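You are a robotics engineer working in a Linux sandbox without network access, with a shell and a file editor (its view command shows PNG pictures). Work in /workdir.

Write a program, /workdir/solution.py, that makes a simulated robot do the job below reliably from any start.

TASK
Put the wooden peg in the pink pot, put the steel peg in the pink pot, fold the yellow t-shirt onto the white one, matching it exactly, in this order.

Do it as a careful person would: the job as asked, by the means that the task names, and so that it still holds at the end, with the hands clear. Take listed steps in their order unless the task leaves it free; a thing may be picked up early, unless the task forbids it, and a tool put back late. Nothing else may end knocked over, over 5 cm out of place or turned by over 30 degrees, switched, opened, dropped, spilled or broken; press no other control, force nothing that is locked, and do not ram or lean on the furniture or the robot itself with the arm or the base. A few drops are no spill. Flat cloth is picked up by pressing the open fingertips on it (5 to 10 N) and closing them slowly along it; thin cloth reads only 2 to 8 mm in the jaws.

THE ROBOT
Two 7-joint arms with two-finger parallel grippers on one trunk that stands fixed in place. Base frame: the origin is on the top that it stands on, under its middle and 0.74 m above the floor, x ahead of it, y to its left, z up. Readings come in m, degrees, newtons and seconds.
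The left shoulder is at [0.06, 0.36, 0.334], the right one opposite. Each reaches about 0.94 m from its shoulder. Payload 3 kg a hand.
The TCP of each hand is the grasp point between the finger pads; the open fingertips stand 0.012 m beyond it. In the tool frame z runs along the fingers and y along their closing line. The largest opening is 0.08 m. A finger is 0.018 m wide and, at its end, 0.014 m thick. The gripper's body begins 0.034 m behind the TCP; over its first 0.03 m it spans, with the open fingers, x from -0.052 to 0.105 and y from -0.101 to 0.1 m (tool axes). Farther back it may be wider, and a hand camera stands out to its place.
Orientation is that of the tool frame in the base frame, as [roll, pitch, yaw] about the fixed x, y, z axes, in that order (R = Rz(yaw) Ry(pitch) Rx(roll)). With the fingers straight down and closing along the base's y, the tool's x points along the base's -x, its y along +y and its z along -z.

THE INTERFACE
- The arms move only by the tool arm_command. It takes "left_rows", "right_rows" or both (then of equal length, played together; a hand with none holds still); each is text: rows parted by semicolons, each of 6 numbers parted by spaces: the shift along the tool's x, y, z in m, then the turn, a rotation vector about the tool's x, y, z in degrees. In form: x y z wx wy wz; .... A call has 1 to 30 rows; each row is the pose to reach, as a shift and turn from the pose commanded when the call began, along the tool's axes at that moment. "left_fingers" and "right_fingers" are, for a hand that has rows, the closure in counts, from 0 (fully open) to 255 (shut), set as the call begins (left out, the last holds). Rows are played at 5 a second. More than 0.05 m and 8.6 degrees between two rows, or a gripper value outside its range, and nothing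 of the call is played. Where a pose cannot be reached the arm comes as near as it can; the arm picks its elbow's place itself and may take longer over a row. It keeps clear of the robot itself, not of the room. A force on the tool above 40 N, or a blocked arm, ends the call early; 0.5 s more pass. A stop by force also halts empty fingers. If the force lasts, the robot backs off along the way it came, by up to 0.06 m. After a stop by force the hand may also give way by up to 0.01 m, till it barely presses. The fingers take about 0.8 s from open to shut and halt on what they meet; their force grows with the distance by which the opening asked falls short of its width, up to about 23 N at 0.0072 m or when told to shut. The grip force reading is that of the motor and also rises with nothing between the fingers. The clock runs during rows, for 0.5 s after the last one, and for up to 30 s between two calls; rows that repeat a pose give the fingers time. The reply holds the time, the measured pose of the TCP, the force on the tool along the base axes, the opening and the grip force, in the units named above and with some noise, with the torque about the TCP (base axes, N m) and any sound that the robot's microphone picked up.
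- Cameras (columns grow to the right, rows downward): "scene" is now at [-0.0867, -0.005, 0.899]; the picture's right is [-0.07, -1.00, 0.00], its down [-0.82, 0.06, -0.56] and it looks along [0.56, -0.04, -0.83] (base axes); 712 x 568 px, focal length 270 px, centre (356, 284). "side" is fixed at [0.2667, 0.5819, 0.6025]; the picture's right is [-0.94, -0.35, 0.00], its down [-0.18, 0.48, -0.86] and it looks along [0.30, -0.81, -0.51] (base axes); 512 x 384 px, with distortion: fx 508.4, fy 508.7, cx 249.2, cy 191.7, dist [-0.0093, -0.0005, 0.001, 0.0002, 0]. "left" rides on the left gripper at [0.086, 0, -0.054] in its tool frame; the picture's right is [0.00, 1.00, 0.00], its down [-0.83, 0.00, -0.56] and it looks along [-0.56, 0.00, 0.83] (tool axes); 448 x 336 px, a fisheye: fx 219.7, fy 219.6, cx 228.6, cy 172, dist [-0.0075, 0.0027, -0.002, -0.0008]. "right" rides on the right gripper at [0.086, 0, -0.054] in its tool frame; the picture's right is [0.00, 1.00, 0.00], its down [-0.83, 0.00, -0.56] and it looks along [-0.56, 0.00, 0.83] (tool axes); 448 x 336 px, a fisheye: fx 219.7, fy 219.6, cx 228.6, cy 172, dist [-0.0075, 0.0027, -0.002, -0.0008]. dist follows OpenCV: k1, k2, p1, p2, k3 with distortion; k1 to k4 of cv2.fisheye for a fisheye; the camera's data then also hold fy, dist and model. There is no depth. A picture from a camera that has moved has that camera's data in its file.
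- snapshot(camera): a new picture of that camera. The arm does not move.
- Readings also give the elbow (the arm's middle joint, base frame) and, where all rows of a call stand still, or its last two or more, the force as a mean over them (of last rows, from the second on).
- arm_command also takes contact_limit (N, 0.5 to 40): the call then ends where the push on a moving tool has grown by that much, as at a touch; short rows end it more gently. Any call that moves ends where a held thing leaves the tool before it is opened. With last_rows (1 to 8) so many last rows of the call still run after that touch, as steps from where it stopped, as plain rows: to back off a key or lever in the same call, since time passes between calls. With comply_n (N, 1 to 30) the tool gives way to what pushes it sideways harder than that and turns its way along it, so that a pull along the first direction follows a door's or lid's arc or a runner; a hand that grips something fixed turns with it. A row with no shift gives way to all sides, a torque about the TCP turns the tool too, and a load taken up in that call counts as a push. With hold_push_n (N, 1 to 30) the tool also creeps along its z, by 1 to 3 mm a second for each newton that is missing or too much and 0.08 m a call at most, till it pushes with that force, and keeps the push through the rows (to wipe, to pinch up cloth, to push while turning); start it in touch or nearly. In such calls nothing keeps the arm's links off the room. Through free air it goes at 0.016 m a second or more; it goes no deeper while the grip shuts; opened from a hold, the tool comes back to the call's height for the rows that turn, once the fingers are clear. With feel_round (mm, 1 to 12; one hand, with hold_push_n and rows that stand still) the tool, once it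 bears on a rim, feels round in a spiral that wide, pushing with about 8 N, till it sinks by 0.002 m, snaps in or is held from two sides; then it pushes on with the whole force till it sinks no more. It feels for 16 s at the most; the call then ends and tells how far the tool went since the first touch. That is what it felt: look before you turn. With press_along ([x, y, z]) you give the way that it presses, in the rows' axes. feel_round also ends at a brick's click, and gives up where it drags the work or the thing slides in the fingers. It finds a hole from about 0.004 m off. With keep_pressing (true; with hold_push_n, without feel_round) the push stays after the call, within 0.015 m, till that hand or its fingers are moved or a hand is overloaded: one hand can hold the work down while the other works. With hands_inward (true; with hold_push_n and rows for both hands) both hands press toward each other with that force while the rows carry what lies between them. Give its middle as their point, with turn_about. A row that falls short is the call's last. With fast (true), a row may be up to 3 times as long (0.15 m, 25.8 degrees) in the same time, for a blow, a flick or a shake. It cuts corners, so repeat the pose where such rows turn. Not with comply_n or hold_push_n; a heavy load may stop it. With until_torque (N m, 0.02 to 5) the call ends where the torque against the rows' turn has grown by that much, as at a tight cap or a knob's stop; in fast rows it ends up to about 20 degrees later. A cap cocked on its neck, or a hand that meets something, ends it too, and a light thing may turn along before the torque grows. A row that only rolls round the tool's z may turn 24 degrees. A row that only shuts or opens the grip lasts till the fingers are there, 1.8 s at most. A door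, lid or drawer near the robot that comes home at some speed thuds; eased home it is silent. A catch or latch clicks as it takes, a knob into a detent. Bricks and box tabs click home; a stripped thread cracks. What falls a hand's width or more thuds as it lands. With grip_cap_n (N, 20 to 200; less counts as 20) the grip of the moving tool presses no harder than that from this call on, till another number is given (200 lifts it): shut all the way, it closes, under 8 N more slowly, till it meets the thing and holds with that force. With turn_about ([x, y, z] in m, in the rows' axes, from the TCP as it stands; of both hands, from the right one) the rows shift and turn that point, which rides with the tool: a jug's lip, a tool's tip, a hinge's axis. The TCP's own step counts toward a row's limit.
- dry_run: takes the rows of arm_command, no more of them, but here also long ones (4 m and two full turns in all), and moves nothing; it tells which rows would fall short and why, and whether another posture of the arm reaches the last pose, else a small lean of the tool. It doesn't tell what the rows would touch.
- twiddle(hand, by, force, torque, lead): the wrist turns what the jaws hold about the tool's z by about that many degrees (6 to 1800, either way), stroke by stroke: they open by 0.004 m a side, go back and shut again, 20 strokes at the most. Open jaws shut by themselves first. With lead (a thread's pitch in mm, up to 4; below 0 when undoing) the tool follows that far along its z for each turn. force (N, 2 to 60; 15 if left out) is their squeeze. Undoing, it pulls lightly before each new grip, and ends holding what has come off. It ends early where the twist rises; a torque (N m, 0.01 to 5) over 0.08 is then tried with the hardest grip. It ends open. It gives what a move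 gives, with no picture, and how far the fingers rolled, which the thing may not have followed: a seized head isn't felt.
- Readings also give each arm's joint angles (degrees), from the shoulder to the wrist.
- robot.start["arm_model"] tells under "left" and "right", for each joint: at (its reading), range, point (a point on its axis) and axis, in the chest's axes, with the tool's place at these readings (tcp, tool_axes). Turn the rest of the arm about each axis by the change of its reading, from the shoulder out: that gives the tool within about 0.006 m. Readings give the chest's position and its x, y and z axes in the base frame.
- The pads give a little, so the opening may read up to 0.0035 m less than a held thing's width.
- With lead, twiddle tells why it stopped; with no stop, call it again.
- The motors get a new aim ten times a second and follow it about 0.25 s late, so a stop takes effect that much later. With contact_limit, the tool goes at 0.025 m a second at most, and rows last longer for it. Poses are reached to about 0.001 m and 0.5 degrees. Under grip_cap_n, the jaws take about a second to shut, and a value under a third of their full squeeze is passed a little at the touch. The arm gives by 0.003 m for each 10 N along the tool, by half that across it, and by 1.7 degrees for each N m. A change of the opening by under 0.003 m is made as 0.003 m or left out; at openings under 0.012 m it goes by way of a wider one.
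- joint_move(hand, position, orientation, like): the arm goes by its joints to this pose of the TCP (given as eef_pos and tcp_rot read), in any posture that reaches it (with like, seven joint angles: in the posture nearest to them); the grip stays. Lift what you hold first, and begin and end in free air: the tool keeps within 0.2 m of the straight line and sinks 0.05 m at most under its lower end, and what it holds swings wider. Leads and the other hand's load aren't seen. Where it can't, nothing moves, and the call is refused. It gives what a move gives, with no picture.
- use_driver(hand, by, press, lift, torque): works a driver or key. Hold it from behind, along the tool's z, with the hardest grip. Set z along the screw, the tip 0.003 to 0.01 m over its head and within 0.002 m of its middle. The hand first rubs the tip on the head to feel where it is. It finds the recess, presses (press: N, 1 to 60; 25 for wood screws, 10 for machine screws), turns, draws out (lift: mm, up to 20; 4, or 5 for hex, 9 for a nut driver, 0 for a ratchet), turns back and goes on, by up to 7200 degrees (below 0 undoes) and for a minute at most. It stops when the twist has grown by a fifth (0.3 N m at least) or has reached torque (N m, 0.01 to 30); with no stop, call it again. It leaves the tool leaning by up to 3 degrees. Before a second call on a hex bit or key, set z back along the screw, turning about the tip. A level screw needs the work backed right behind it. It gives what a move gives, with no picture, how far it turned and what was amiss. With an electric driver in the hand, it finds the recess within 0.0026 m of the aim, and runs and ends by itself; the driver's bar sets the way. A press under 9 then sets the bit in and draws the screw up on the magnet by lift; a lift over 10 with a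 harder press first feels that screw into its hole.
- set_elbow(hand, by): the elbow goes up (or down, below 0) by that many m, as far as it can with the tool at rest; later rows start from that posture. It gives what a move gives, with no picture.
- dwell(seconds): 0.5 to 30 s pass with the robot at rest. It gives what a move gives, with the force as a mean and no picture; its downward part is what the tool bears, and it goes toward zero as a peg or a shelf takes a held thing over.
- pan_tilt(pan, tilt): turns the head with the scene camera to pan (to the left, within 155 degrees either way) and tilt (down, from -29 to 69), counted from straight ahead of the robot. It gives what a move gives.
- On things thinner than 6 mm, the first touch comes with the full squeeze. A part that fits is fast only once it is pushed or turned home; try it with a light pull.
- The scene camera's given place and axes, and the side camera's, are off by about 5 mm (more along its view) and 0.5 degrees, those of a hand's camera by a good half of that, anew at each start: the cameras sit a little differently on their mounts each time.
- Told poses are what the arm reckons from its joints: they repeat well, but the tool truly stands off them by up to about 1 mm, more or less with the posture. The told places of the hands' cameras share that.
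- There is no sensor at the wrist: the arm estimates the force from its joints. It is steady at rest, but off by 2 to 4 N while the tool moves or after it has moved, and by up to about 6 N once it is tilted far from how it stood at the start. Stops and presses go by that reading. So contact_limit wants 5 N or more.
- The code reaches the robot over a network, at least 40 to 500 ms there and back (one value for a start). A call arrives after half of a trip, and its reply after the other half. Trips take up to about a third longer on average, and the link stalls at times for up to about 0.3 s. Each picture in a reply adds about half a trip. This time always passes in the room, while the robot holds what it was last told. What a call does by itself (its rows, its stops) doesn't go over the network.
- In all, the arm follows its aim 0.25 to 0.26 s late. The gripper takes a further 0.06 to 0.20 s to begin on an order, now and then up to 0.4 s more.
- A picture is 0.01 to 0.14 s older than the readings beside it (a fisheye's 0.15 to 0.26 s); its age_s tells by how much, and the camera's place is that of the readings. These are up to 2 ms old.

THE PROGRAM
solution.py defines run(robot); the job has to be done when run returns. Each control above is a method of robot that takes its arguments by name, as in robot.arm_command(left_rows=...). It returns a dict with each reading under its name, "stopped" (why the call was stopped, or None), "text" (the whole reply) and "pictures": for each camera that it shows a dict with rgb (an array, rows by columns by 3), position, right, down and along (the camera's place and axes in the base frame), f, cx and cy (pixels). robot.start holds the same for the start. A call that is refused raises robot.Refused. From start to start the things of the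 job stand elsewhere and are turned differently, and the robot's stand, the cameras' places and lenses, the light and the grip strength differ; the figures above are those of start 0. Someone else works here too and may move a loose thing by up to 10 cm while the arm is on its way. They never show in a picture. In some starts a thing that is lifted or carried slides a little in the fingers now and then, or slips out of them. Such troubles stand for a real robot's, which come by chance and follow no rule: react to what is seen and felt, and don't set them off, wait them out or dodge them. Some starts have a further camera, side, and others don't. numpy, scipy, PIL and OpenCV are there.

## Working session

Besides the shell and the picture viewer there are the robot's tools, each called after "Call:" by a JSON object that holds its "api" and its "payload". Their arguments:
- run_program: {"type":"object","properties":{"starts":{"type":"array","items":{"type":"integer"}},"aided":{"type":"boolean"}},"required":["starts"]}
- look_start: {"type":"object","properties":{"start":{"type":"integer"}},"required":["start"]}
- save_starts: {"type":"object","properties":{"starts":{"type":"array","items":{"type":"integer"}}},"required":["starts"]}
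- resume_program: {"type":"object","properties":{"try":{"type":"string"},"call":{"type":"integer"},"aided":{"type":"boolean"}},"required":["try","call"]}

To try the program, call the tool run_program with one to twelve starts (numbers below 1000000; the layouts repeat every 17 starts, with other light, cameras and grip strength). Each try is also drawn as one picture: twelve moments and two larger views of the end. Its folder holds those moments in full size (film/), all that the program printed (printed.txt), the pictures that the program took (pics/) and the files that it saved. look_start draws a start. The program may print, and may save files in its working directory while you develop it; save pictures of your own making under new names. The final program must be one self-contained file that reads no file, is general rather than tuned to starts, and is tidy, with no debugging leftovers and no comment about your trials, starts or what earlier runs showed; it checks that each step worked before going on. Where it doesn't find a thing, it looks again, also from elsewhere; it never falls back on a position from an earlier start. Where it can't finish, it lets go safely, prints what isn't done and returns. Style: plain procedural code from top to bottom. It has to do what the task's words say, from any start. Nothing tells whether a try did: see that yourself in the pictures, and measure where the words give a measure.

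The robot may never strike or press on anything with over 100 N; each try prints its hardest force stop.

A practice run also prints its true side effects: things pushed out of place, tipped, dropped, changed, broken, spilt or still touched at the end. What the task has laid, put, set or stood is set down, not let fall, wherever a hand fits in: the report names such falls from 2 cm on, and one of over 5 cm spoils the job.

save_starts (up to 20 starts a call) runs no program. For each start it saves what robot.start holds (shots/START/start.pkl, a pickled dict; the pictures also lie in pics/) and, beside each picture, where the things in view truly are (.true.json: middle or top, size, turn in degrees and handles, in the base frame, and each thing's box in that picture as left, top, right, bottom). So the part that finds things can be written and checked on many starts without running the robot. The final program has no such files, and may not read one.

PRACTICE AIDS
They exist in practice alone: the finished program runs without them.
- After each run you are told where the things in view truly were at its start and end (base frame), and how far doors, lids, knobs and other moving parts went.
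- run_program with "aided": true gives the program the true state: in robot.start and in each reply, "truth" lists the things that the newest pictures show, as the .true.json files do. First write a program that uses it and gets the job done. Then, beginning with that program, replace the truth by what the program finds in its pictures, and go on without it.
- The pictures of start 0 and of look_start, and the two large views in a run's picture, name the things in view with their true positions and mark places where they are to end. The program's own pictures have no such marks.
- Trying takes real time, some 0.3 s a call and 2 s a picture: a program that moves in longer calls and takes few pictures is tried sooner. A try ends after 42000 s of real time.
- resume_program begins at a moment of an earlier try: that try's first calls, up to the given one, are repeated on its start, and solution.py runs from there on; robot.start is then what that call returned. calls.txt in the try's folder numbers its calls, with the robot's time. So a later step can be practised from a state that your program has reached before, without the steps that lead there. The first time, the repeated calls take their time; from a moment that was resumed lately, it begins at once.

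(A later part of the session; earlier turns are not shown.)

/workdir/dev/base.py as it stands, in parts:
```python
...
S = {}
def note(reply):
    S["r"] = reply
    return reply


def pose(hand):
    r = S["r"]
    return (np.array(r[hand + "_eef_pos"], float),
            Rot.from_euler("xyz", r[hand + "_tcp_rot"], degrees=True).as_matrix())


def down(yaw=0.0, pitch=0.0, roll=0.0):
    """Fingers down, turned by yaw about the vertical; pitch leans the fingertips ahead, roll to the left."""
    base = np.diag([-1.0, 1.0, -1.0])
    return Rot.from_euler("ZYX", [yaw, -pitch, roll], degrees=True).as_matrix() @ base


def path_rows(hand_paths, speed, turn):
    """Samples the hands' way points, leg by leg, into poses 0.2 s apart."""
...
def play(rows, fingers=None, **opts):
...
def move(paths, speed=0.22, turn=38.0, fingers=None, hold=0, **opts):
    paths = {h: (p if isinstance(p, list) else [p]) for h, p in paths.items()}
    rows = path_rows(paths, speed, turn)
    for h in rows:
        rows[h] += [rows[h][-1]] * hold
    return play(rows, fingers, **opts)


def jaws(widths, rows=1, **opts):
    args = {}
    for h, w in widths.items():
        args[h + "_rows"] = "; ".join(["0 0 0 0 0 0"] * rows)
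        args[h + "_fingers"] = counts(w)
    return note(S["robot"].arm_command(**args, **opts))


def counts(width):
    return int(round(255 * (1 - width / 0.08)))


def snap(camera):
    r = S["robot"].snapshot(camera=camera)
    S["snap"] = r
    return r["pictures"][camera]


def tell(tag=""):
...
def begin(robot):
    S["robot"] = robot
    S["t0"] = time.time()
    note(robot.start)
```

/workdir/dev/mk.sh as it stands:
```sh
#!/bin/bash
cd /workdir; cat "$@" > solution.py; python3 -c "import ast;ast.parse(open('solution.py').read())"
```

```bash
cd /workdir; ls runs runs/002_start1 runs/002_start1/*/; cat runs/002_start1/calls.txt | cut -c1-200; head -c 5000 runs/002_start1/printed.txt
```

```text
runs:
002_start1

runs/002_start1:
calls.txt
film
film.png
pics
printed.txt
solution.py

runs/002_start1/film/:
00_0s.png
01_0s.png
02_4s.png
03_4s.png
04_10s.png
05_10s.png
06_17s.png
07_17s.png
08_17s.png
09_17s.png
10_17s.png
11_17s.png

runs/002_start1/pics/:
000_left.json
000_left.png
000_right.json
000_right.png
000_scene.json
000_scene.png
000_side.json
000_side.png
002_left.json
002_left.png
003_right.json
003_right.png
004_scene.json
004_scene.png
006_left.json
006_left.png
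012_scene.json
012_scene.png
013_side.json
013_side.png
014_left.json
014_left.png
1 3.2 s arm_command
2 3.3 s snapshot
3 3.4 s snapshot
4 3.6 s snapshot
5 6.8 s arm_command
6 6.9 s snapshot
7 10.1 s arm_command
8 13.2 s arm_command
9 16.8 s arm_command
10 16.8 s snapshot
11 17.0 s snapshot
12 17.2 s snapshot
[{'name': 'wooden peg', 'centre': [0.646, -0.149, 0.008], 'size': [0.072, 0.019, 0.016], 'yaw': -71.0, 'tilt': 0, 'foot_top_z': [0.0, 0.016]}, {'name': 'pink pot', 'centre': [0.513, -0.149, 0.025], 'size': [0.11, 0.11, 0.051], 'yaw': -68.0, 'tilt': 0, 'foot_top_z': [0.0, 0.051]}, {'name': 'steel peg', 'centre': [0.614, -0.293, 0.008], 'size': [0.072, 0.019, 0.016], 'yaw': 85.0, 'tilt': 0, 'foot_top_z': [0.0, 0.016]}, {'name': 'yellow t-shirt', 'centre': [0.523, 0.179, 0.032], 'corners': [[0.452, 0.279, 0.004], [0.422, 0.23, 0.004], [0.571, 0.062, 0.008], [0.622, 0.135, 0.002]], 'top_z': 0.111, 'own_corners': [[0.444, 0.175, 0.001], [0.516, 0.183, 0.001], [0.572, 0.081, 0.001], [0.468, 0.256, 0.001]], 'lies_open': 0.2, 'neck': [0.607, 0.157, 0.005]}]
time_s: 3.2
left_eef_pos: [0.4809, 0.5389, 0.2203]
left_tcp_rot: [179.9, -34.0, 180.0]
left_wrist_force: [-1.2, -0.6, 0.2]
left_torque: [-0.08, -0.06, -0.01]
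left_gripper_width: 0.08
left_grip_force: 0.1
left_joint angles: [-5.0, 12.3, -14.2, 118.6, -8.1, 81.8, -16.2]
left_elbow: [0.2029, 0.393, 0.626]
right_eef_pos: [0.5198, -0.1998, 0.2498]
right_tcp_rot: [179.9, -33.9, -179.8]
right_wrist_force: [0.2, -0.3, 3.3]
right_torque: [-0.05, -0.26, -0.04]
right_gripper_width: 0.08
right_grip_force: 0.1
right_joint angles: [7.9, 14.8, 8.3, 109.8, 7.0, 88.2, 14.1]
right_elbow: [0.2168, -0.3261, 0.6187]
left joints allow a turn about the tool's z of: [190.0, -140.0]
right joints allow a turn about the tool's z of: [110.0, -230.0]
chest position: [-0.0001, -0.0001, 0.334]
chest axes: [[1.0, 0.0001, 0.0], [-0.0001, 1.0, 0.0], [0.0, 0.0, 1.0]]
head pan, tilt: [-1.7, 54.6]
['stopped', 'text', 'time_s', 'left_eef_pos', 'left_tcp_rot', 'left_wrist_force', 'left_torque', 'left_gripper_width', 'left_grip_force', 'left_joint angles', 'left_elbow', 'right_eef_pos', 'right_tcp_rot', 'right_wrist_force', 'right_torque', 'right_gripper_width', 'right_grip_force', 'right_joint angles', 'right_elbow', "left joints allow a turn about the tool's z of", "right joints allow a turn about the tool's z of", 'chest position', 'chest axes', 'head pan, tilt', 'truth', 'pictures'] []
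[look] t=3.2 real=6
    left [0.4809, 0.5389, 0.2203] [179.9, -34.0, 180.0] F [-1.2, -0.6, 0.2] w 0.08 q [-5.0, 12.3, -14.2, 118.6, -8.1, 81.8, -16.2]
    right [0.5198, -0.1998, 0.2498] [179.9, -33.9, -179.8] F [0.2, -0.3, 3.3] w 0.08 q [7.9, 14.8, 8.3, 109.8, 7.0, 88.2, 14.1]
    truth {'centre': [0.523, 0.179, 0.032], 'corners': [[0.452, 0.279, 0.004], [0.422, 0.23, 0.004], [0.571, 0.062, 0.008], [0.622, 0.135, 0.002]], 'top_z': 0.111, 'own_corners': [[0.444, 0.175, 0.001], [0.516, 0.183, 0.001], [0.572, 0.081, 0.001], [0.468, 0.256, 0.001]], 'lies_open': 0.2, 'neck': [0.607, 0.157, 0.005]}
[snaps] t=3.2 real=12
    left [0.4809, 0.5389, 0.2203] [179.9, -34.0, 180.0] F [-1.2, -0.6, 0.2] w 0.08 q [-5.0, 12.3, -14.2, 118.6, -8.1, 81.8, -16.2]
    right [0.5198, -0.1998, 0.2498] [179.9, -33.9, -179.8] F [0.2, -0.3, 3.3] w 0.08 q [7.9, 14.8, 8.3, 109.8, 7.0, 88.2, 14.1]
    truth {'centre': [0.523, 0.179, 0.032], 'corners': [[0.452, 0.279, 0.004], [0.422, 0.23, 0.004], [0.571, 0.062, 0.008], [0.622, 0.135, 0.002]], 'top_z': 0.111, 'own_corners': [[0.444, 0.175, 0.001], [0.516, 0.183, 0.001], [0.572, 0.081, 0.001], [0.468, 0.256, 0.001]], 'lies_open': 0.2, 'neck': [0.607, 0.157, 0.005]}
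[down] t=10.1 real=46
    left [0.5197, 0.1792, 0.06] [-179.9, -0.2, -179.8] F [1.2, 0.2, 1.1] w 0.08 q [17.6, 21.7, 3.4, 137.6, -3.0, 20.9, 23.7]
    right [0.4496, -0.3496, 0.3004] [179.9, 0.0, -179.9] F [0.5, 1.3, 0.7] w 0.08 q [0.9, -25.7, 0.6, 149.8, 0.4, 55.8, 1.1]
    truth {'centre': [0.523, 0.179, 0.032], 'corners': [[0.452, 0.279, 0.004], [0.422, 0.23, 0.004], [0.571, 0.062, 0.008], [0.622, 0.135, 0.002]], 'top_z': 0.111, 'own_corners': [[0.444, 0.175, 0.001], [0.516, 0.183, 0.001], [0.572, 0.081, 0.001], [0.468, 0.256, 0.001]], 'lies_open': 0.2, 'neck': [0.607, 0.157, 0.005]}
time_s: 13.2
left_eef_pos: [0.5197, 0.1792, 0.0599]
left_tcp_rot: [-179.9, -0.2, -179.8]
left_wrist_force: [1.2, 0.1, 0.9]
left_mean force: [1.17, 0.03, 0.9]
left_torque: [-0.06, 0.0, -0.22]
left_gripper_width: 0.0088
left_grip_force: 13.2
left_joint angles: [17.6, 21.8, 3.3, 137.5, -3.1, 20.9, 23.8]
left_elbow: [0.2429, 0.2969, 0.597]
right_eef_pos: [0.4496, -0.3496, 0.3004]
right_tcp_rot: [179.9, 0.0, -179.9]
right_wrist_force: [0.4, 1.3, 0.7]
right_mean force: [0.45, 1.28, 0.67]
right_torque: [-0.21, 0.17, -0.07]
right_gripper_width: 0.08
right_grip_force: 0.0
right_joint angles: [0.9, -25.7, 0.6, 149.8, 0.4, 55.8, 1.1]
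right_elbow: [-0.003, -0.3599, 0.655]
left joints allow a turn about the tool's z of: [270.0, -140.0]
chest position: [-0.0001, -0.0001, 0.334]
chest axes: [[1.0, 0.0, 0.0], [0.0, 1.0, 0.0], [0.0, 0.0, 1.0]]
head pan, tilt: [-1.7, 54.6]
[shut] t=13.2 real=113
    left [0.5197, 0.1792, 0.0599] [-179.9, -0.2, -179.8] F [1.2, 0.1, 0.9] w 0.0088 q [17.6, 21.8, 3.3, 137.5, -3.1, 20.9, 23.8]
    right [0.4496, -0.3496, 0.3004] [179.9, 0.0, 
```

View /workdir/runs/002_start1/film.png

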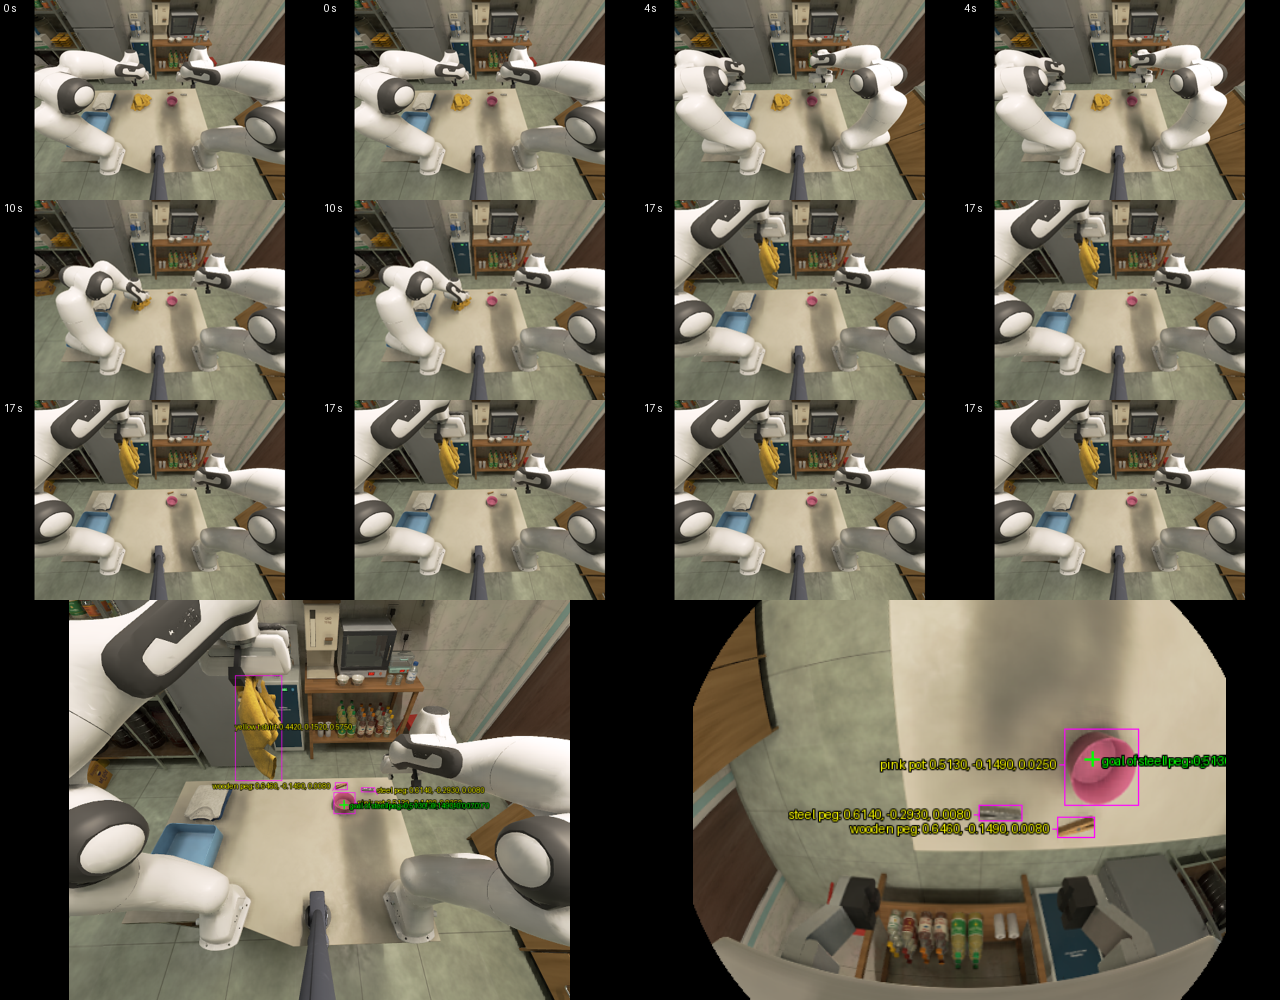

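```bash
cd /workdir; cat > dev/mont.py <<'EOF'
import sys,cv2,numpy as np,os
def mont(files,out,cols=3,h=480):
    ims=[]
    for f in files:
        im=cv2.imread(f) if isinstance(f,str) else f
        im=cv2.resize(im,(int(im.shape[1]*h/im.shape[0]),h),interpolation=cv2.INTER_CUBIC if im.shape[0]<h else cv2.INTER_AREA)
        if isinstance(f,str): cv2.putText(im,os.path.basename(f)[:-4],(5,18),0,0.6,(0,0,255),2)
        ims.append(im)
    w=max(i.shape[1] for i in ims)
    ims=[np.pad(i,((0,0),(0,w-i.shape[1]),(0,0))) for i in ims]
    cols=min(cols,len(ims))
    while len(ims)%cols: ims.append(np.zeros_like(ims[0]))
    cv2.imwrite(out,np.vstack([np.hstack(ims[i:i+cols]) for i in range(0,len(ims),cols)]))
if __name__=="__main__":
    mont(sys.argv[4:],sys.argv[1],int(sys.argv[2]),int(sys.argv[3]))
EOF
d=runs/002_start1/pics; python3 dev/mont.py v/m.png 3 480 $d/002_left.png $d/003_right.png $d/006_left.png $d/012_scene.png $d/013_side.png $d/014_left.png
```

```text
(no output)
```

View /workdir/v/m.png

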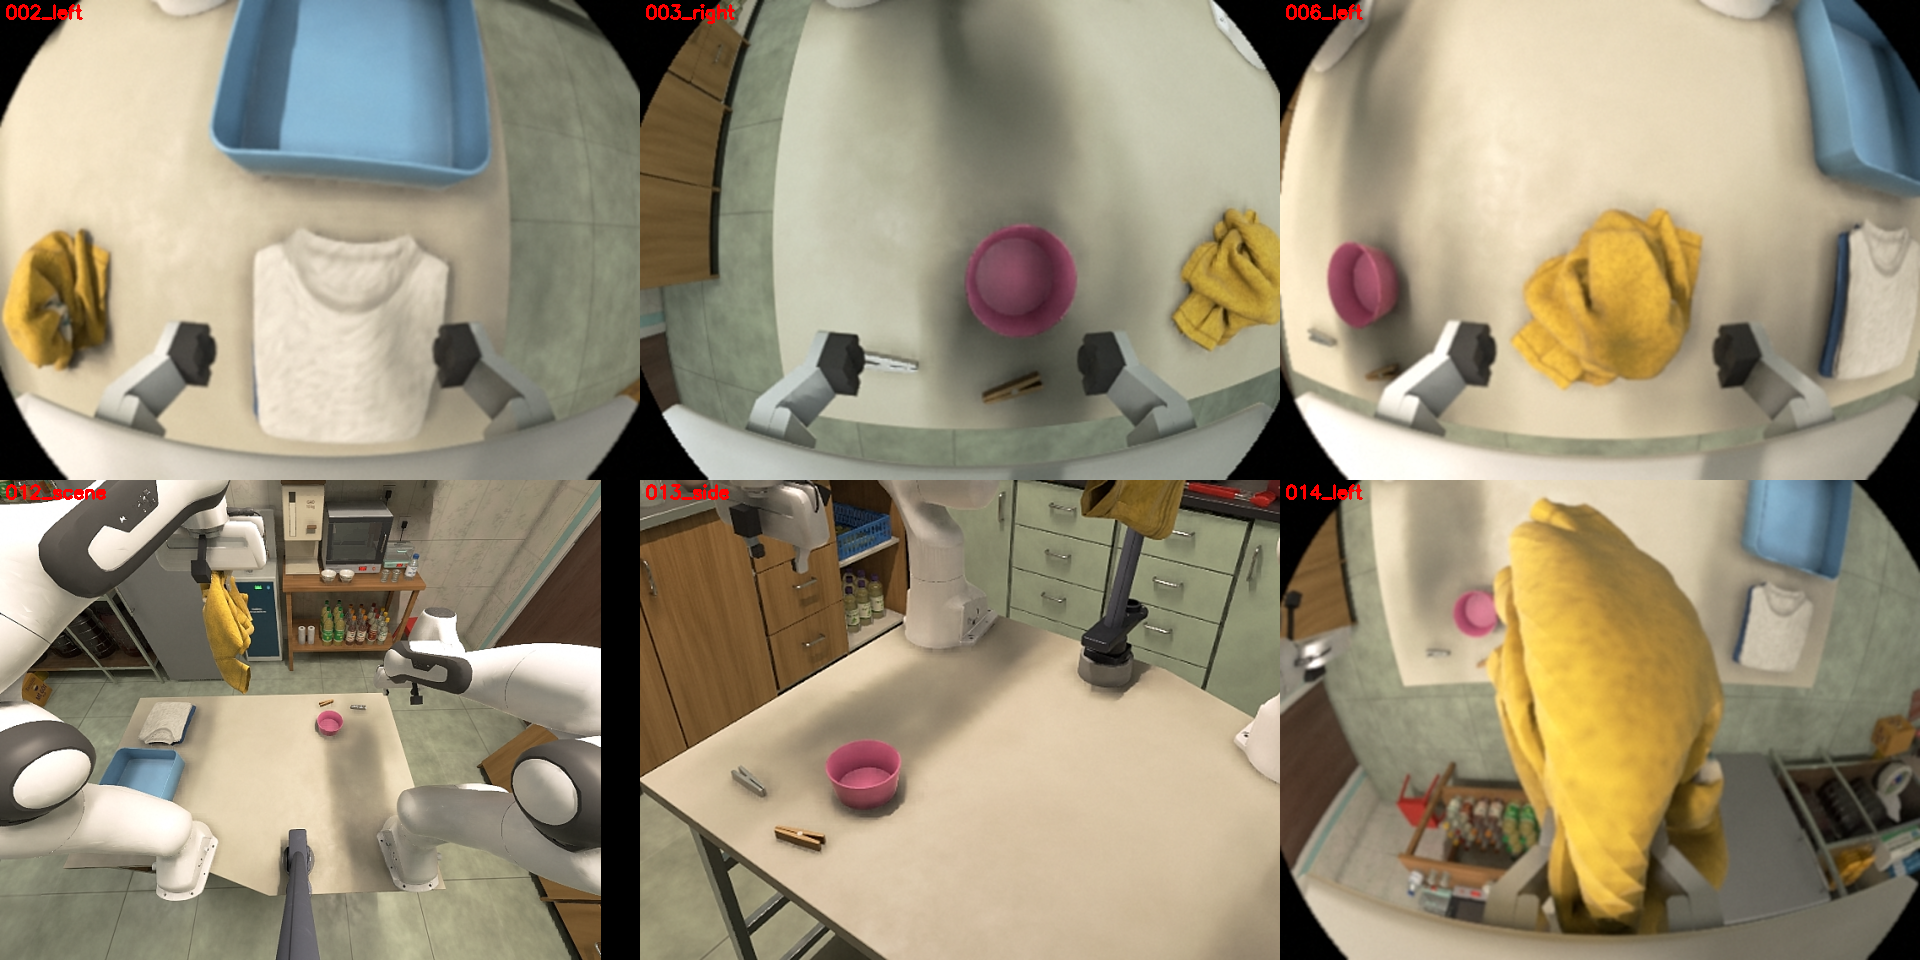

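```bash
cd /workdir; cat >> dev/base.py <<'EOF'


def project(cam, pts):
    """Pixels of base-frame points (..., 3)."""
    d = np.asarray(pts, float) - np.asarray(cam["position"])
    x, y, z = d @ np.asarray(cam["right"]), d @ np.asarray(cam["down"]), d @ np.asarray(cam["along"])
    if cam.get("model") == "fisheye":
        r = np.hypot(x, y) + 1e-12
        t = np.arctan2(r, z)
        k = cam["dist"]
        s = t * (1 + k[0] * t ** 2 + k[1] * t ** 4 + k[2] * t ** 6 + k[3] * t ** 8) / r
        s = np.where(t < 1.3, s, 1e3)
    else:
        s = 1 / np.maximum(z, 1e-6)
    return np.stack([cam["cx"] + cam["f"] * x * s, cam["cy"] + cam.get("fy", cam["f"]) * y * s], -1)


def rays(cam, px):
    """Unit rays in the base frame through pixels (..., 2)."""
    px = np.asarray(px, float)
    x, y = (px[..., 0] - cam["cx"]) / cam["f"], (px[..., 1] - cam["cy"]) / cam.get("fy", cam["f"])
    z = np.ones_like(x)
    if cam.get("model") == "fisheye":
        r = np.hypot(x, y) + 1e-12
        k, t = cam["dist"], r.copy()
        for _ in range(5):
            t = r / (1 + k[0] * t ** 2 + k[1] * t ** 4 + k[2] * t ** 6 + k[3] * t ** 8)
        x, y, z = x / r * np.sin(t), y / r * np.sin(t), np.cos(t)
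    d = x[..., None] * np.asarray(cam["right"]) + y[..., None] * np.asarray(cam["down"]) + z[..., None] * np.asarray(cam["along"])
    return d / np.linalg.norm(d, axis=-1, keepdims=True)


def on_plane(cam, px, z=0.0):
    d, o = rays(cam, px), np.asarray(cam["position"])
    return o + d * ((z - o[2]) / d[..., 2:3])
EOF
cat > dev/top.py <<'EOF'
import sys,json,cv2,numpy as np
sys.path.insert(0,'/workdir/dev')
from base import project
def load(f):
    c=json.load(open(f[:-4]+'.json')); c['rgb']=cv2.imread(f)[...,::-1].copy(); return c
def top(c,x0=0.05,x1=0.78,y0=-0.3,y1=0.72,res=0.0015,z=0.003,grid=True):
    xs=np.arange(x1,x0,-res); ys=np.arange(y1,y0,-res)
    P=np.stack(np.broadcast_arrays(xs[:,None],ys[None,:],z),-1)
    uv=project(c,P).astype(np.float32)
    im=cv2.remap(c['rgb'][...,::-1].copy(),uv[...,0],uv[...,1],cv2.INTER_CUBIC)
    if grid:
        for x in np.arange(np.ceil(x0*10)/10,x1,0.1):
            cv2.putText(im,'%.1f'%x,(0,int((x1-x)/res)+4),0,0.4,(0,0,200),1)
            for y in np.arange(np.ceil(y0*10)/10,y1,0.1):
                cv2.drawMarker(im,(int((y1-y)/res),int((x1-x)/res)),(0,0,200),0,5)
        for y in np.arange(np.ceil(y0*10)/10,y1,0.1):
            cv2.putText(im,'%.1f'%y,(int((y1-y)/res)-10,im.shape[0]-3),0,0.4,(0,0,200),1)
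    return im
if __name__=="__main__":
    from mont import mont
    ims=[]
    for f in sys.argv[3:]:
        if f.startswith('r:'): ims.append(f[2:]); continue
        im=top(load(f)); cv2.putText(im,f.replace('runs/','').replace('pics/','')[:-4],(25,18),0,0.6,(0,0,255),2); ims.append(im)
    mont(ims,sys.argv[1],int(sys.argv[2]),487)
EOF
cat > dev/e2.py <<'EOF'

import os


def truth(name):
    for src in (S.get("snap"), S["r"]):
        for t in (src or {}).get("truth", []):
            if t["name"].startswith(name):
                return t


def shut_and(paths, wait=6, width=0.0, **opts):
    paths = {h: (p if isinstance(p, list) else [p]) for h, p in paths.items()}
    rows = path_rows(paths, opts.pop("speed", 0.22), 38.0)
    for h in rows:
        p, R = pose(h)
        rows[h] = [(p + [0, 0, -0.0025 + 0.0005 * (i % 2)], R) for i in range(wait)] + rows[h]
    return play(rows, {h: counts(width) for h in rows}, **opts)


def run(robot):
    begin(robot)
    print(os.getcwd(), time.time(), os.cpu_count())
    key = round(robot.start["left_eef_pos"][0], 2)
    t = truth("yellow")
    oc = np.array(t["own_corners"])
    a, b = (oc[2], oc[3]) if oc[2][1] > oc[3][1] else (oc[3], oc[2])
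    c = np.array(t["centre"])
    u = (a - b)[:2] / np.linalg.norm((a - b)[:2])
    ang = np.degrees(np.arctan2(u[1], u[0]))
    print(key, a, b, ang)
    pa, pb = a[:2] - 0.008 * u, b[:2] + 0.008 * u
    Rl, Rr = down(ang - 180), down(ang)
    if key == 0.54:
        move({"left": [([*pa, 0.12], Rl), ([*pa, 0.03], Rl), ([*pa, 0.013], Rl)], "right": ([0.4, -0.3, 0.3], down(90, 40))}, fingers={"left": counts(0.06)})
        tell("down")
        shut_and({"left": ([0.42, 0.15, 0.68], down(0))})
        tell("up")
        snap("scene"); snap("right"); snap("side"); tell("up")
        return
    move({"left": ([*(pa + 0.03 * u), 0.15], Rl), "right": ([*(pb - 0.03 * u), 0.15], Rr)}, fingers={"left": counts(0.06), "right": counts(0.06)})
    snap("left"); snap("right")
    move({"left": [([*pa, 0.035], Rl), ([*pa, 0.013], Rl)], "right": [([*pb, 0.035], Rr), ([*pb, 0.013], Rr)]}, speed=0.12)
    tell("down")
    x0 = 0.33
    shut_and({"left": [([*(pa + 0.02 * u), 0.1], Rl), ([x0, 0.17 + 0.19, 0.5], down(-90))], "right": [([*(pb - 0.02 * u), 0.1], Rr), ([x0, 0.17 - 0.19, 0.5], down(90))]})
    tell("up")
    snap("scene"); tell("up")
    move({"left": ([x0, 0.17 + 0.3, 0.5], None), "right": ([x0, 0.17 - 0.3, 0.5], None)}, contact_limit=6)
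    snap("scene"); snap("side"); tell("taut")
    yl, yr = pose("left")[0][1] - 0.005, pose("right")[0][1] + 0.005
    if key == 0.57:
        move({"left": [([x0 - 0.05, yl, 0.36], None), ([0.66, yl, 0.04], None)], "right": [([x0 - 0.05, yr, 0.36], None), ([0.66, yr, 0.04], None)]})
    else:
        pts = [(0.45, 0.47), (0.58, 0.45), (0.62, 0.45), (0.62, 0.45), (0.5, 0.42), (0.37, 0.38), (0.3, 0.3), (0.38, 0.18), (0.5, 0.1), (0.6, 0.06), (0.66, 0.04), (0.66, 0.04)]
        play({h: [(np.array([x, y, z]), pose(h)[1]) for x, z in pts] for h, y in (("left", yl), ("right", yr))}, fast=True)
    tell("laid")
    snap("scene")
    jaws({"left": 0.06, "right": 0.06})
    move({"left": [([0.66, yl, 0.15], None), ([0.45, 0.2, 0.42], down(0, -34))], "right": [([0.66, yr, 0.15], None), ([0.5, -0.3, 0.35], down(0))]})
    snap("left"); snap("scene"); tell("end")
    note(robot.dwell(seconds=3)); tell("dwell")
    note(robot.dwell(seconds=3)); tell("dwell")
EOF
dev/mk.sh dev/base.py dev/e2.py
```

```text
(no output)
```

Call:
{"api": "run_program", "payload": {"starts": [1,2,5], "aided": true}}

```text
start 1: the program ran to its end; ended at 29 s after 17 calls; force stops 0; side effects: none; picture: runs/003_start1/film.png
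truly, at the start (base frame, m): wooden peg middle [0.646, -0.149, 0.008], turned -71.0 degrees; pink pot middle [0.513, -0.149, 0.025], turned -68.0 degrees; steel peg middle [0.614, -0.293, 0.008], turned 85.0 degrees; yellow t-shirt middle [0.523, 0.179, 0.032], its own corners (two of the hem, then the upper outer ends) [[0.444, 0.175, 0.001], [0.516, 0.183, 0.001], [0.572, 0.081, 0.001], [0.468, 0.256, 0.001]], the middle of its top edge [0.607, 0.157, 0.005], 20% lying open
truly, at the end (base frame, m): wooden peg middle [0.646, -0.149, 0.008], turned -71.0 degrees; pink pot middle [0.513, -0.149, 0.025], turned -68.0 degrees; steel peg middle [0.614, -0.293, 0.008], turned 85.0 degrees; yellow t-shirt middle [0.599, 0.201, 0.008], its own corners (two of the hem, then the upper outer ends) [[0.403, 0.346, 0.002], [0.423, 0.033, 0.006], [0.663, -0.023, 0.014], [0.676, 0.382, 0.013]], the middle of its top edge [0.579, 0.2, 0.002], 66% lying open
95], [0.327, 0.385, 0.489]], 'lies_open': 0.14, 'neck': [0.334, 0.187, 0.397]}
[laid] t=16.2 real=353
    left [0.661, 0.3705, 0.0412] [179.9, -0.1, 90.3] F [1.1, -0.6, 0.7] w 0.0068 q [13.7, 37.0, -14.1, 114.2, 16.5, 30.6, -101.6]
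    right [0.6602, -0.034, 0.0405] [-180.0, -0.2, -90.3] F [-0.4, 1.1, 1.1] w 0.0056 q [15.6, 48.1, 14.7, 93.1, -16.9, 41.1, -51.3]
    truth {'centre': [0.326, 0.189, 0.418], 'corners': [[0.33, 0.404, 0.49], [0.319, 0.405, 0.492], [0.322, -0.054, 0.497], [0.332, -0.053, 0.501]], 'top_z': 0.509, 'own_corners': [[0.318, 0.323, 0.226], [0.331, 0.03, 0.247], [0.33, -0.045, 0.495], [0.327, 0.385, 0.489]], 'lies_open': 0.14, 'neck': [0.334, 0.187, 0.397]}
[end] t=21.6 real=405
    left [0.449, 0.2004, 0.4197] [179.6, -33.8, -179.9] F [0.0, 0.8, 0.4] w 0.0597 q [35.0, -3.8, -17.2, 108.1, 9.0, 107.8, 18.4]
    right [0.5008, -0.3012, 0.3496] [179.6, 0.1, -179.9] F [-0.5, 0.6, 0.7] w 0.06 q [0.3, -18.8, 6.6, 136.0, 2.8, 62.5, 5.2]
    truth {'centre': [0.599, 0.201, 0.008], 'corners': [[0.686, 0.404, 0.006], [0.403, 0.346, 0.002], [0.423, 0.033, 0.006], [0.698, -0.008, 0.004]], 'top_z': 0.044, 'own_corners': [[0.403, 0.346, 0.002], [0.423, 0.033, 0.006], [0.663, -0.023, 0.014], [0.676, 0.382, 0.013]], 'lies_open': 0.66, 'neck': [0.579, 0.2, 0.002]}
[dwell] t=25.5 real=412
    left [0.4493, 0.2004, 0.4194] [179.8, -34.0, -180.0] F [0.0, 0.9, 0.1] w 0.0597 q [34.9, -3.7, -17.3, 108.0, 9.1, 107.9, 18.2]
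    right [0.5012, -0.3012, 0.3495] [179.6, 0.1, -179.8] F [-0.3, 0.5, 0.4] w 0.06 q [0.3, -18.7, 6.6, 135.9, 2.8, 62.5, 5.1]
    truth {'centre': [0.599, 0.201, 0.008], 'corners': [[0.686, 0.404, 0.006], [0.403, 0.346, 0.002], [0.423, 0.033, 0.006], [0.698, -0.008, 0.004]], 'top_z': 0.044, 'own_corners': [[0.403, 0.346, 0.002], [0.423, 0.033, 0.006], [0.663, -0.023, 0.014], [0.676, 0.382, 0.013]], 'lies_open': 0.66, 'neck': [0.579, 0.2, 0.002]}
[dwell] t=29.1 real=420
    left [0.4493, 0.2004, 0.4194] [179.8, -34.0, -180.0] F [-0.1, 0.8, 0.1] w 0.0597 q [34.9, -3.7, -17.3, 108.0, 9.1, 107.9, 18.2]
    right [0.5012, -0.3012, 0.3495] [179.6, 0.1, -179.8] F [-0.3, 0.6, 0.4] w 0.06 q [0.3, -18.7, 6.6, 135.9, 2.8, 62.5, 5.1]
    truth {'centre': [0.599, 0.201, 0.008], 'corners': [[0.686, 0.404, 0.006], [0.403, 0.346, 0.002], [0.423, 0.033, 0.006], [0.698, -0.008, 0.004]], 'top_z': 0.044, 'own_corners': [[0.403, 0.346, 0.002], [0.423, 0.033, 0.006], [0.663, -0.023, 0.014], [0.676, 0.382, 0.013]], 'lies_open': 0.66, 'neck': [0.579, 0.2, 0.002]}

start 2: the program ran to its end; ended at 31 s after 17 calls; force stops 0; side effects: none; picture: runs/003_start2/film.png
truly, at the start (base frame, m): wooden peg middle [0.631, -0.171, 0.008], turned -175.0 degrees; pink pot middle [0.473, -0.267, 0.025], turned 109.0 degrees; steel peg middle [0.615, -0.311, 0.008], turned -99.0 degrees; yellow t-shirt middle [0.523, 0.179, 0.032], its own corners (two of the hem, then the upper outer ends) [[0.444, 0.175, 0.001], [0.516, 0.183, 0.001], [0.572, 0.081, 0.001], [0.468, 0.256, 0.001]], the middle of its top edge [0.607, 0.157, 0.005], 20% lying open
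truly, at the end (base frame, m): wooden peg middle [0.631, -0.171, 0.008], turned -175.0 degrees; pink pot middle [0.473, -0.267, 0.025], turned 109.0 degrees; steel peg middle [0.615, -0.311, 0.008], turned -99.0 degrees; yellow t-shirt middle [0.601, 0.204, 0.008], its own corners (two of the hem, then the upper outer ends) [[0.403, 0.344, 0.002], [0.434, 0.03, 0.008], [0.666, -0.019, 0.011], [0.675, 0.386, 0.024]], the middle of its top edge [0.585, 0.205, 0.002], 66% lying open
], [0.327, 0.386, 0.49]], 'lies_open': 0.13, 'neck': [0.329, 0.185, 0.405]}
[laid] t=17.2 real=404
    left [0.6596, 0.3712, 0.0398] [179.7, -0.5, 90.1] F [-0.3, -3.4, -0.8] w 0.0054 q [16.9, 37.5, -17.2, 114.6, 19.8, 30.4, -104.0]
    right [0.6596, -0.0391, 0.0399] [179.6, 0.1, -89.8] F [-1.0, 1.7, 0.2] w 0.0046 q [13.5, 48.1, 16.5, 93.7, -18.2, 41.2, -51.5]
    truth {'centre': [0.326, 0.187, 0.423], 'corners': [[0.332, 0.408, 0.496], [0.324, 0.407, 0.494], [0.324, -0.058, 0.49], [0.335, -0.06, 0.502]], 'top_z': 0.511, 'own_corners': [[0.318, 0.319, 0.233], [0.318, 0.035, 0.251], [0.332, -0.05, 0.496], [0.327, 0.386, 0.49]], 'lies_open': 0.13, 'neck': [0.329, 0.185, 0.405]}
[end] t=22.9 real=464
    left [0.4487, 0.2018, 0.42] [-180.0, -33.9, 180.0] F [0.9, 0.0, -0.1] w 0.0597 q [39.7, -4.1, -22.0, 108.3, 8.9, 107.8, 18.4]
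    right [0.498, -0.3007, 0.3498] [-180.0, -0.1, 179.6] F [0.1, 2.1, -0.9] w 0.0597 q [-2.3, -19.2, 9.3, 136.2, 3.4, 62.9, 5.3]
    truth {'centre': [0.601, 0.204, 0.008], 'corners': [[0.686, 0.408, 0.023], [0.403, 0.344, 0.002], [0.434, 0.03, 0.008], [0.692, -0.01, 0.003]], 'top_z': 0.044, 'own_corners': [[0.403, 0.344, 0.002], [0.434, 0.03, 0.008], [0.666, -0.019, 0.011], [0.675, 0.386, 0.024]], 'lies_open': 0.66, 'neck': [0.585, 0.205, 0.002]}
[dwell] t=27.0 real=471
    left [0.4493, 0.2017, 0.42] [-179.8, -34.0, 179.8] F [0.7, 0.0, 0.1] w 0.0597 q [39.6, -3.9, -22.0, 108.1, 9.0, 107.9, 18.2]
    right [0.4983, -0.3003, 0.35] [179.9, -0.1, 179.9] F [-0.4, 0.9, -0.5] w 0.0597 q [-2.2, -19.2, 9.2, 136.2, 3.5, 62.9, 5.0]
    truth {'centre': [0.601, 0.204, 0.008], 'corners': [[0.686, 0.408, 0.023], [0.403, 0.344, 0.002], [0.434, 0.03, 0.008], [0.692, -0.01, 0.003]], 'top_z': 0.044, 'own_corners': [[0.403, 0.344, 0.002], [0.434, 0.03, 0.008], [0.666, -0.019, 0.011], [0.675, 0.386, 0.024]], 'lies_open': 0.66, 'neck': [0.585, 0.205, 0.002]}
[dwell] t=30.6 real=479
    left [0.4493, 0.2017, 0.42] [-179.8, -34.0, 179.8] F [0.6, 0.0, 0.2] w 0.0597 q [39.6, -3.9, -22.0, 108.1, 9.0, 107.9, 18.2]
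    right [0.4983, -0.3003, 0.3501] [179.9, -0.1, 179.9] F [-0.4, 0.9, -0.5] w 0.0597 q [-2.2, -19.2, 9.2, 136.2, 3.5, 62.9, 5.0]
    truth {'centre': [0.601, 0.204, 0.008], 'corners': [[0.686, 0.408, 0.023], [0.403, 0.344, 0.002], [0.434, 0.03, 0.008], [0.692, -0.01, 0.003]], 'top_z': 0.044, 'own_corners': [[0.403, 0.344, 0.002], [0.434, 0.03, 0.008], [0.666, -0.019, 0.011], [0.675, 0.386, 0.024]], 'lies_open': 0.66, 'neck': [0.585, 0.205, 0.002]}

start 5: the program ran to its end; ended at 10 s after 5 calls; force stops 0; side effects: ws tee is still touched; picture: runs/003_start5/film.png
truly, at the start (base frame, m): wooden peg middle [0.612, -0.142, 0.008], turned 103.0 degrees; pink pot middle [0.467, -0.243, 0.025], turned -39.0 degrees; steel peg middle [0.609, -0.268, 0.008], turned 94.0 degrees; yellow t-shirt middle [0.523, 0.179, 0.032], its own corners (two of the hem, then the upper outer ends) [[0.444, 0.175, 0.001], [0.516, 0.183, 0.001], [0.572, 0.081, 0.001], [0.468, 0.256, 0.001]], the middle of its top edge [0.607, 0.157, 0.005], 20% lying open
truly, at the end (base frame, m): wooden peg middle [0.612, -0.142, 0.008], turned 103.0 degrees; pink pot middle [0.467, -0.243, 0.025], turned -39.0 degrees; steel peg middle [0.609, -0.268, 0.008], turned 94.0 degrees; yellow t-shirt middle [0.442, 0.15, 0.482], its own corners (two of the hem, then the upper outer ends) [[0.405, 0.193, 0.41], [0.467, 0.107, 0.261], [0.437, 0.145, 0.292], [0.408, 0.148, 0.668]], the middle of its top edge [0.432, 0.232, 0.499], 12% lying open
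/workdir/runs/003_start5 1798578709.523779 2
0.54 [0.468 0.256 0.001] [0.572 0.081 0.001] 120.72241095228681
[down] t=4.0 real=35
    left [0.4729, 0.2484, 0.0171] [-179.7, 0.1, 120.6] F [-1.1, -1.1, 4.8] w 0.0601 q [12.7, 23.3, 1.7, 148.0, -2.5, 8.9, -42.7]
    right [0.4, -0.3, 0.2998] [-179.9, 40.0, -90.2] F [2.4, -2.7, 2.0] w 0.08 q [5.9, -32.1, -13.4, 158.1, 37.3, 63.0, -115.3]
    truth {'centre': [0.523, 0.181, 0.029], 'corners': [[0.454, 0.278, 0.004], [0.422, 0.227, 0.001], [0.571, 0.062, 0.008], [0.622, 0.145, 0.002]], 'top_z': 0.093, 'own_corners': [[0.444, 0.175, 0.001], [0.516, 0.183, 0.001], [0.572, 0.081, 0.001], [0.469, 0.256, 0.001]], 'lies_open': 0.2, 'neck': [0.607, 0.157, 0.005]}
[up] t=9.2 real=208
    left [0.4176, 0.1478, 0.675] [179.8, 0.2, -179.9] F [-2.0, -2.8, -2.3] w 0.0072 q [12.4, -14.6, 14.0, 81.9, 3.5, 112.3, 27.3]
    right [0.4001, -0.3, 0.2998] [180.0, 40.0, -90.2] F [3.1, -3.1, 1.9] w 0.08 q [5.9, -32.1, -13.4, 158.1, 37.3, 63.0, -115.3]
    truth {'centre': [0.442, 0.147, 0.482], 'corners': [[0.413, 0.237, 0.53], [0.36, 0.096, 0.385], [0.441, 0.06, 0.333], [0.531, 0.192, 0.358]], 'top_z': 0.684, 'own_corners': [[0.403, 0.186, 0.409], [0.471, 0.099, 0.262], [0.442, 0.138, 0.292], [0.408, 0.148, 0.668]], 'lies_open': 0.13, 'neck': [0.426, 0.227, 0.497]}
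[up] t=9.2 real=242
    left [0.4176, 0.1478, 0.675] [179.8, 0.2, -179.9] F [-2.0, -2.8, -2.3] w 0.0072 q [12.4, -14.6, 14.0, 81.9, 3.5, 112.3, 27.3]
    right [0.4001, -0.3, 0.2998] [180.0, 40.0, -90.2] F [3.1, -3.1, 1.9] w 0.08 q [5.9, -32.1, -13.4, 158.1, 37.3, 63.0, -115.3]
    truth {'centre': [0.442, 0.149, 0.482], 'corners': [[0.413, 0.237, 0.531], [0.365, 0.1, 0.383], [0.434, 0.058, 0.341], [0.532, 0.192, 0.358]], 'top_z': 0.684, 'own_corners': [[0.405, 0.19, 0.409], [0.466, 0.106, 0.261], [0.438, 0.142, 0.292], [0.408, 0.148, 0.668]], 'lies_open': 0.13, 'neck': [0.43, 0.23, 0.499]}
```

```bash
cd /workdir; for s in 1 2 5; do head -1 runs/003_start$s/printed.txt; done; grep -A2 '^\[' runs/003_start1/printed.txt | cut -c1-130 | head -24; grep stopped runs/003_start1/printed.txt; cat runs/003_start1/calls.txt | tr '\n' ';'; ls runs/003_start1/pics runs/003_start2/pics runs/003_start5/pics| grep png | tr '\n' ' '
```

```text
/workdir/runs/003_start1 1798578707.4389625 2
/workdir/runs/003_start2 1798578706.549129 2
/workdir/runs/003_start5 1798578709.523779 2
[down] t=5.9 real=43
    left [0.4739, 0.2494, 0.0163] [180.0, -0.1, 120.6] F [0.9, -0.1, 5.9] w 0.0601 q [14.1, 23.5, 0.5, 147.9, -1.7, 8.7, -43.2]
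    right [0.5682, 0.0884, 0.0153] [-179.7, 0.1, -59.4] F [-0.8, 0.9, 5.1] w 0.06 q [26.8, 50.7, 16.2, 93.5, -20.3, 38.5, -67.3]
--
[up] t=10.3 real=195
    left [0.3257, 0.3584, 0.4955] [179.7, 0.0, 90.4] F [1.1, 1.1, 0.8] w 0.0068 q [14.3, -53.2, -8.0, 138.2, -6.5, 94.4, -80.7]
    right [0.3303, -0.0195, 0.4983] [179.9, 0.1, -89.9] F [0.1, 1.7, 0.6] w 0.0056 q [20.9, -24.8, 24.2, 117.1, 10.1, 85.9, -47.8]
--
[up] t=10.3 real=200
    left [0.3257, 0.3584, 0.4955] [179.7, 0.0, 90.4] F [1.1, 1.1, 0.8] w 0.0068 q [14.3, -53.2, -8.0, 138.2, -6.5, 94.4, -80.7]
    right [0.3303, -0.0195, 0.4983] [179.9, 0.1, -89.9] F [0.1, 1.7, 0.6] w 0.0056 q [20.9, -24.8, 24.2, 117.1, 10.1, 85.9, -47.8]
--
[taut] t=12.1 real=261
    left [0.3266, 0.376, 0.4963] [179.8, -0.1, 90.4] F [0.4, -1.9, 0.3] w 0.0068 q [13.7, -53.3, -9.8, 137.8, -8.0, 94.8, -82.4]
    right [0.3304, -0.0361, 0.4998] [179.9, 0.1, -89.8] F [2.0, 0.6, 0.8] w 0.0056 q [20.9, -26.9, 22.6, 118.8, 10.1, 86.4, -49.5]
--
[laid] t=16.2 real=353
    left [0.661, 0.3705, 0.0412] [179.9, -0.1, 90.3] F [1.1, -0.6, 0.7] w 0.0068 q [13.7, 37.0, -14.1, 114.2, 16.5, 30.6, -101.6]
    right [0.6602, -0.034, 0.0405] [-180.0, -0.2, -90.3] F [-0.4, 1.1, 1.1] w 0.0056 q [15.6, 48.1, 14.7, 93.1, -16.9, 41.1, -51.3
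--
[end] t=21.6 real=405
    left [0.449, 0.2004, 0.4197] [179.6, -33.8, -179.9] F [0.0, 0.8, 0.4] w 0.0597 q [35.0, -3.8, -17.2, 108.1, 9.0, 107.8, 18.4]
    right [0.5008, -0.3012, 0.3496] [179.6, 0.1, -179.9] F [-0.5, 0.6, 0.7] w 0.06 q [0.3, -18.8, 6.6, 136.0, 2.8, 62.5, 5.2]
--
stopped: stopped in row 1 (left hand): the force on the tool changed by as much as was asked; the commanded pose now lies on the row's line, as far along as the tool got
1 3.8 s arm_command;2 3.9 s snapshot;3 4.1 s snapshot;4 5.9 s arm_command;5 10.3 s arm_command;6 10.4 s snapshot;7 12.1 s arm_command;8 12.2 s snapshot;9 12.4 s snapshot;10 16.2 s arm_command;11 16.4 s snapshot;12 17.8 s arm_command;13 21.6 s arm_command;14 21.7 s snapshot;15 21.9 s snapshot;16 25.5 s dwell;17 29.1 s dwell;000_left.png 000_right.png 000_scene.png 000_side.png 002_left.png 003_right.png 007_scene.png 009_scene.png 010_side.png 012_scene.png 016_left.png 017_scene.png 000_left.png 000_right.png 000_scene.png 000_side.png 002_left.png 003_right.png 007_scene.png 009_scene.png 010_side.png 012_scene.png 016_left.png 017_scene.png 000_left.png 000_right.png 000_scene.png 000_side.png 004_scene.png 005_right.png 006_side.png 
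```

```bash
cd /workdir; d=runs/003_start1/pics; python3 dev/top.py v/m.png 3 r:$d/009_scene.png r:$d/010_side.png $d/016_left.png $d/017_scene.png runs/003_start2/pics/016_left.png r:runs/003_start5/pics/004_scene.png
```

```text
(no output)
```

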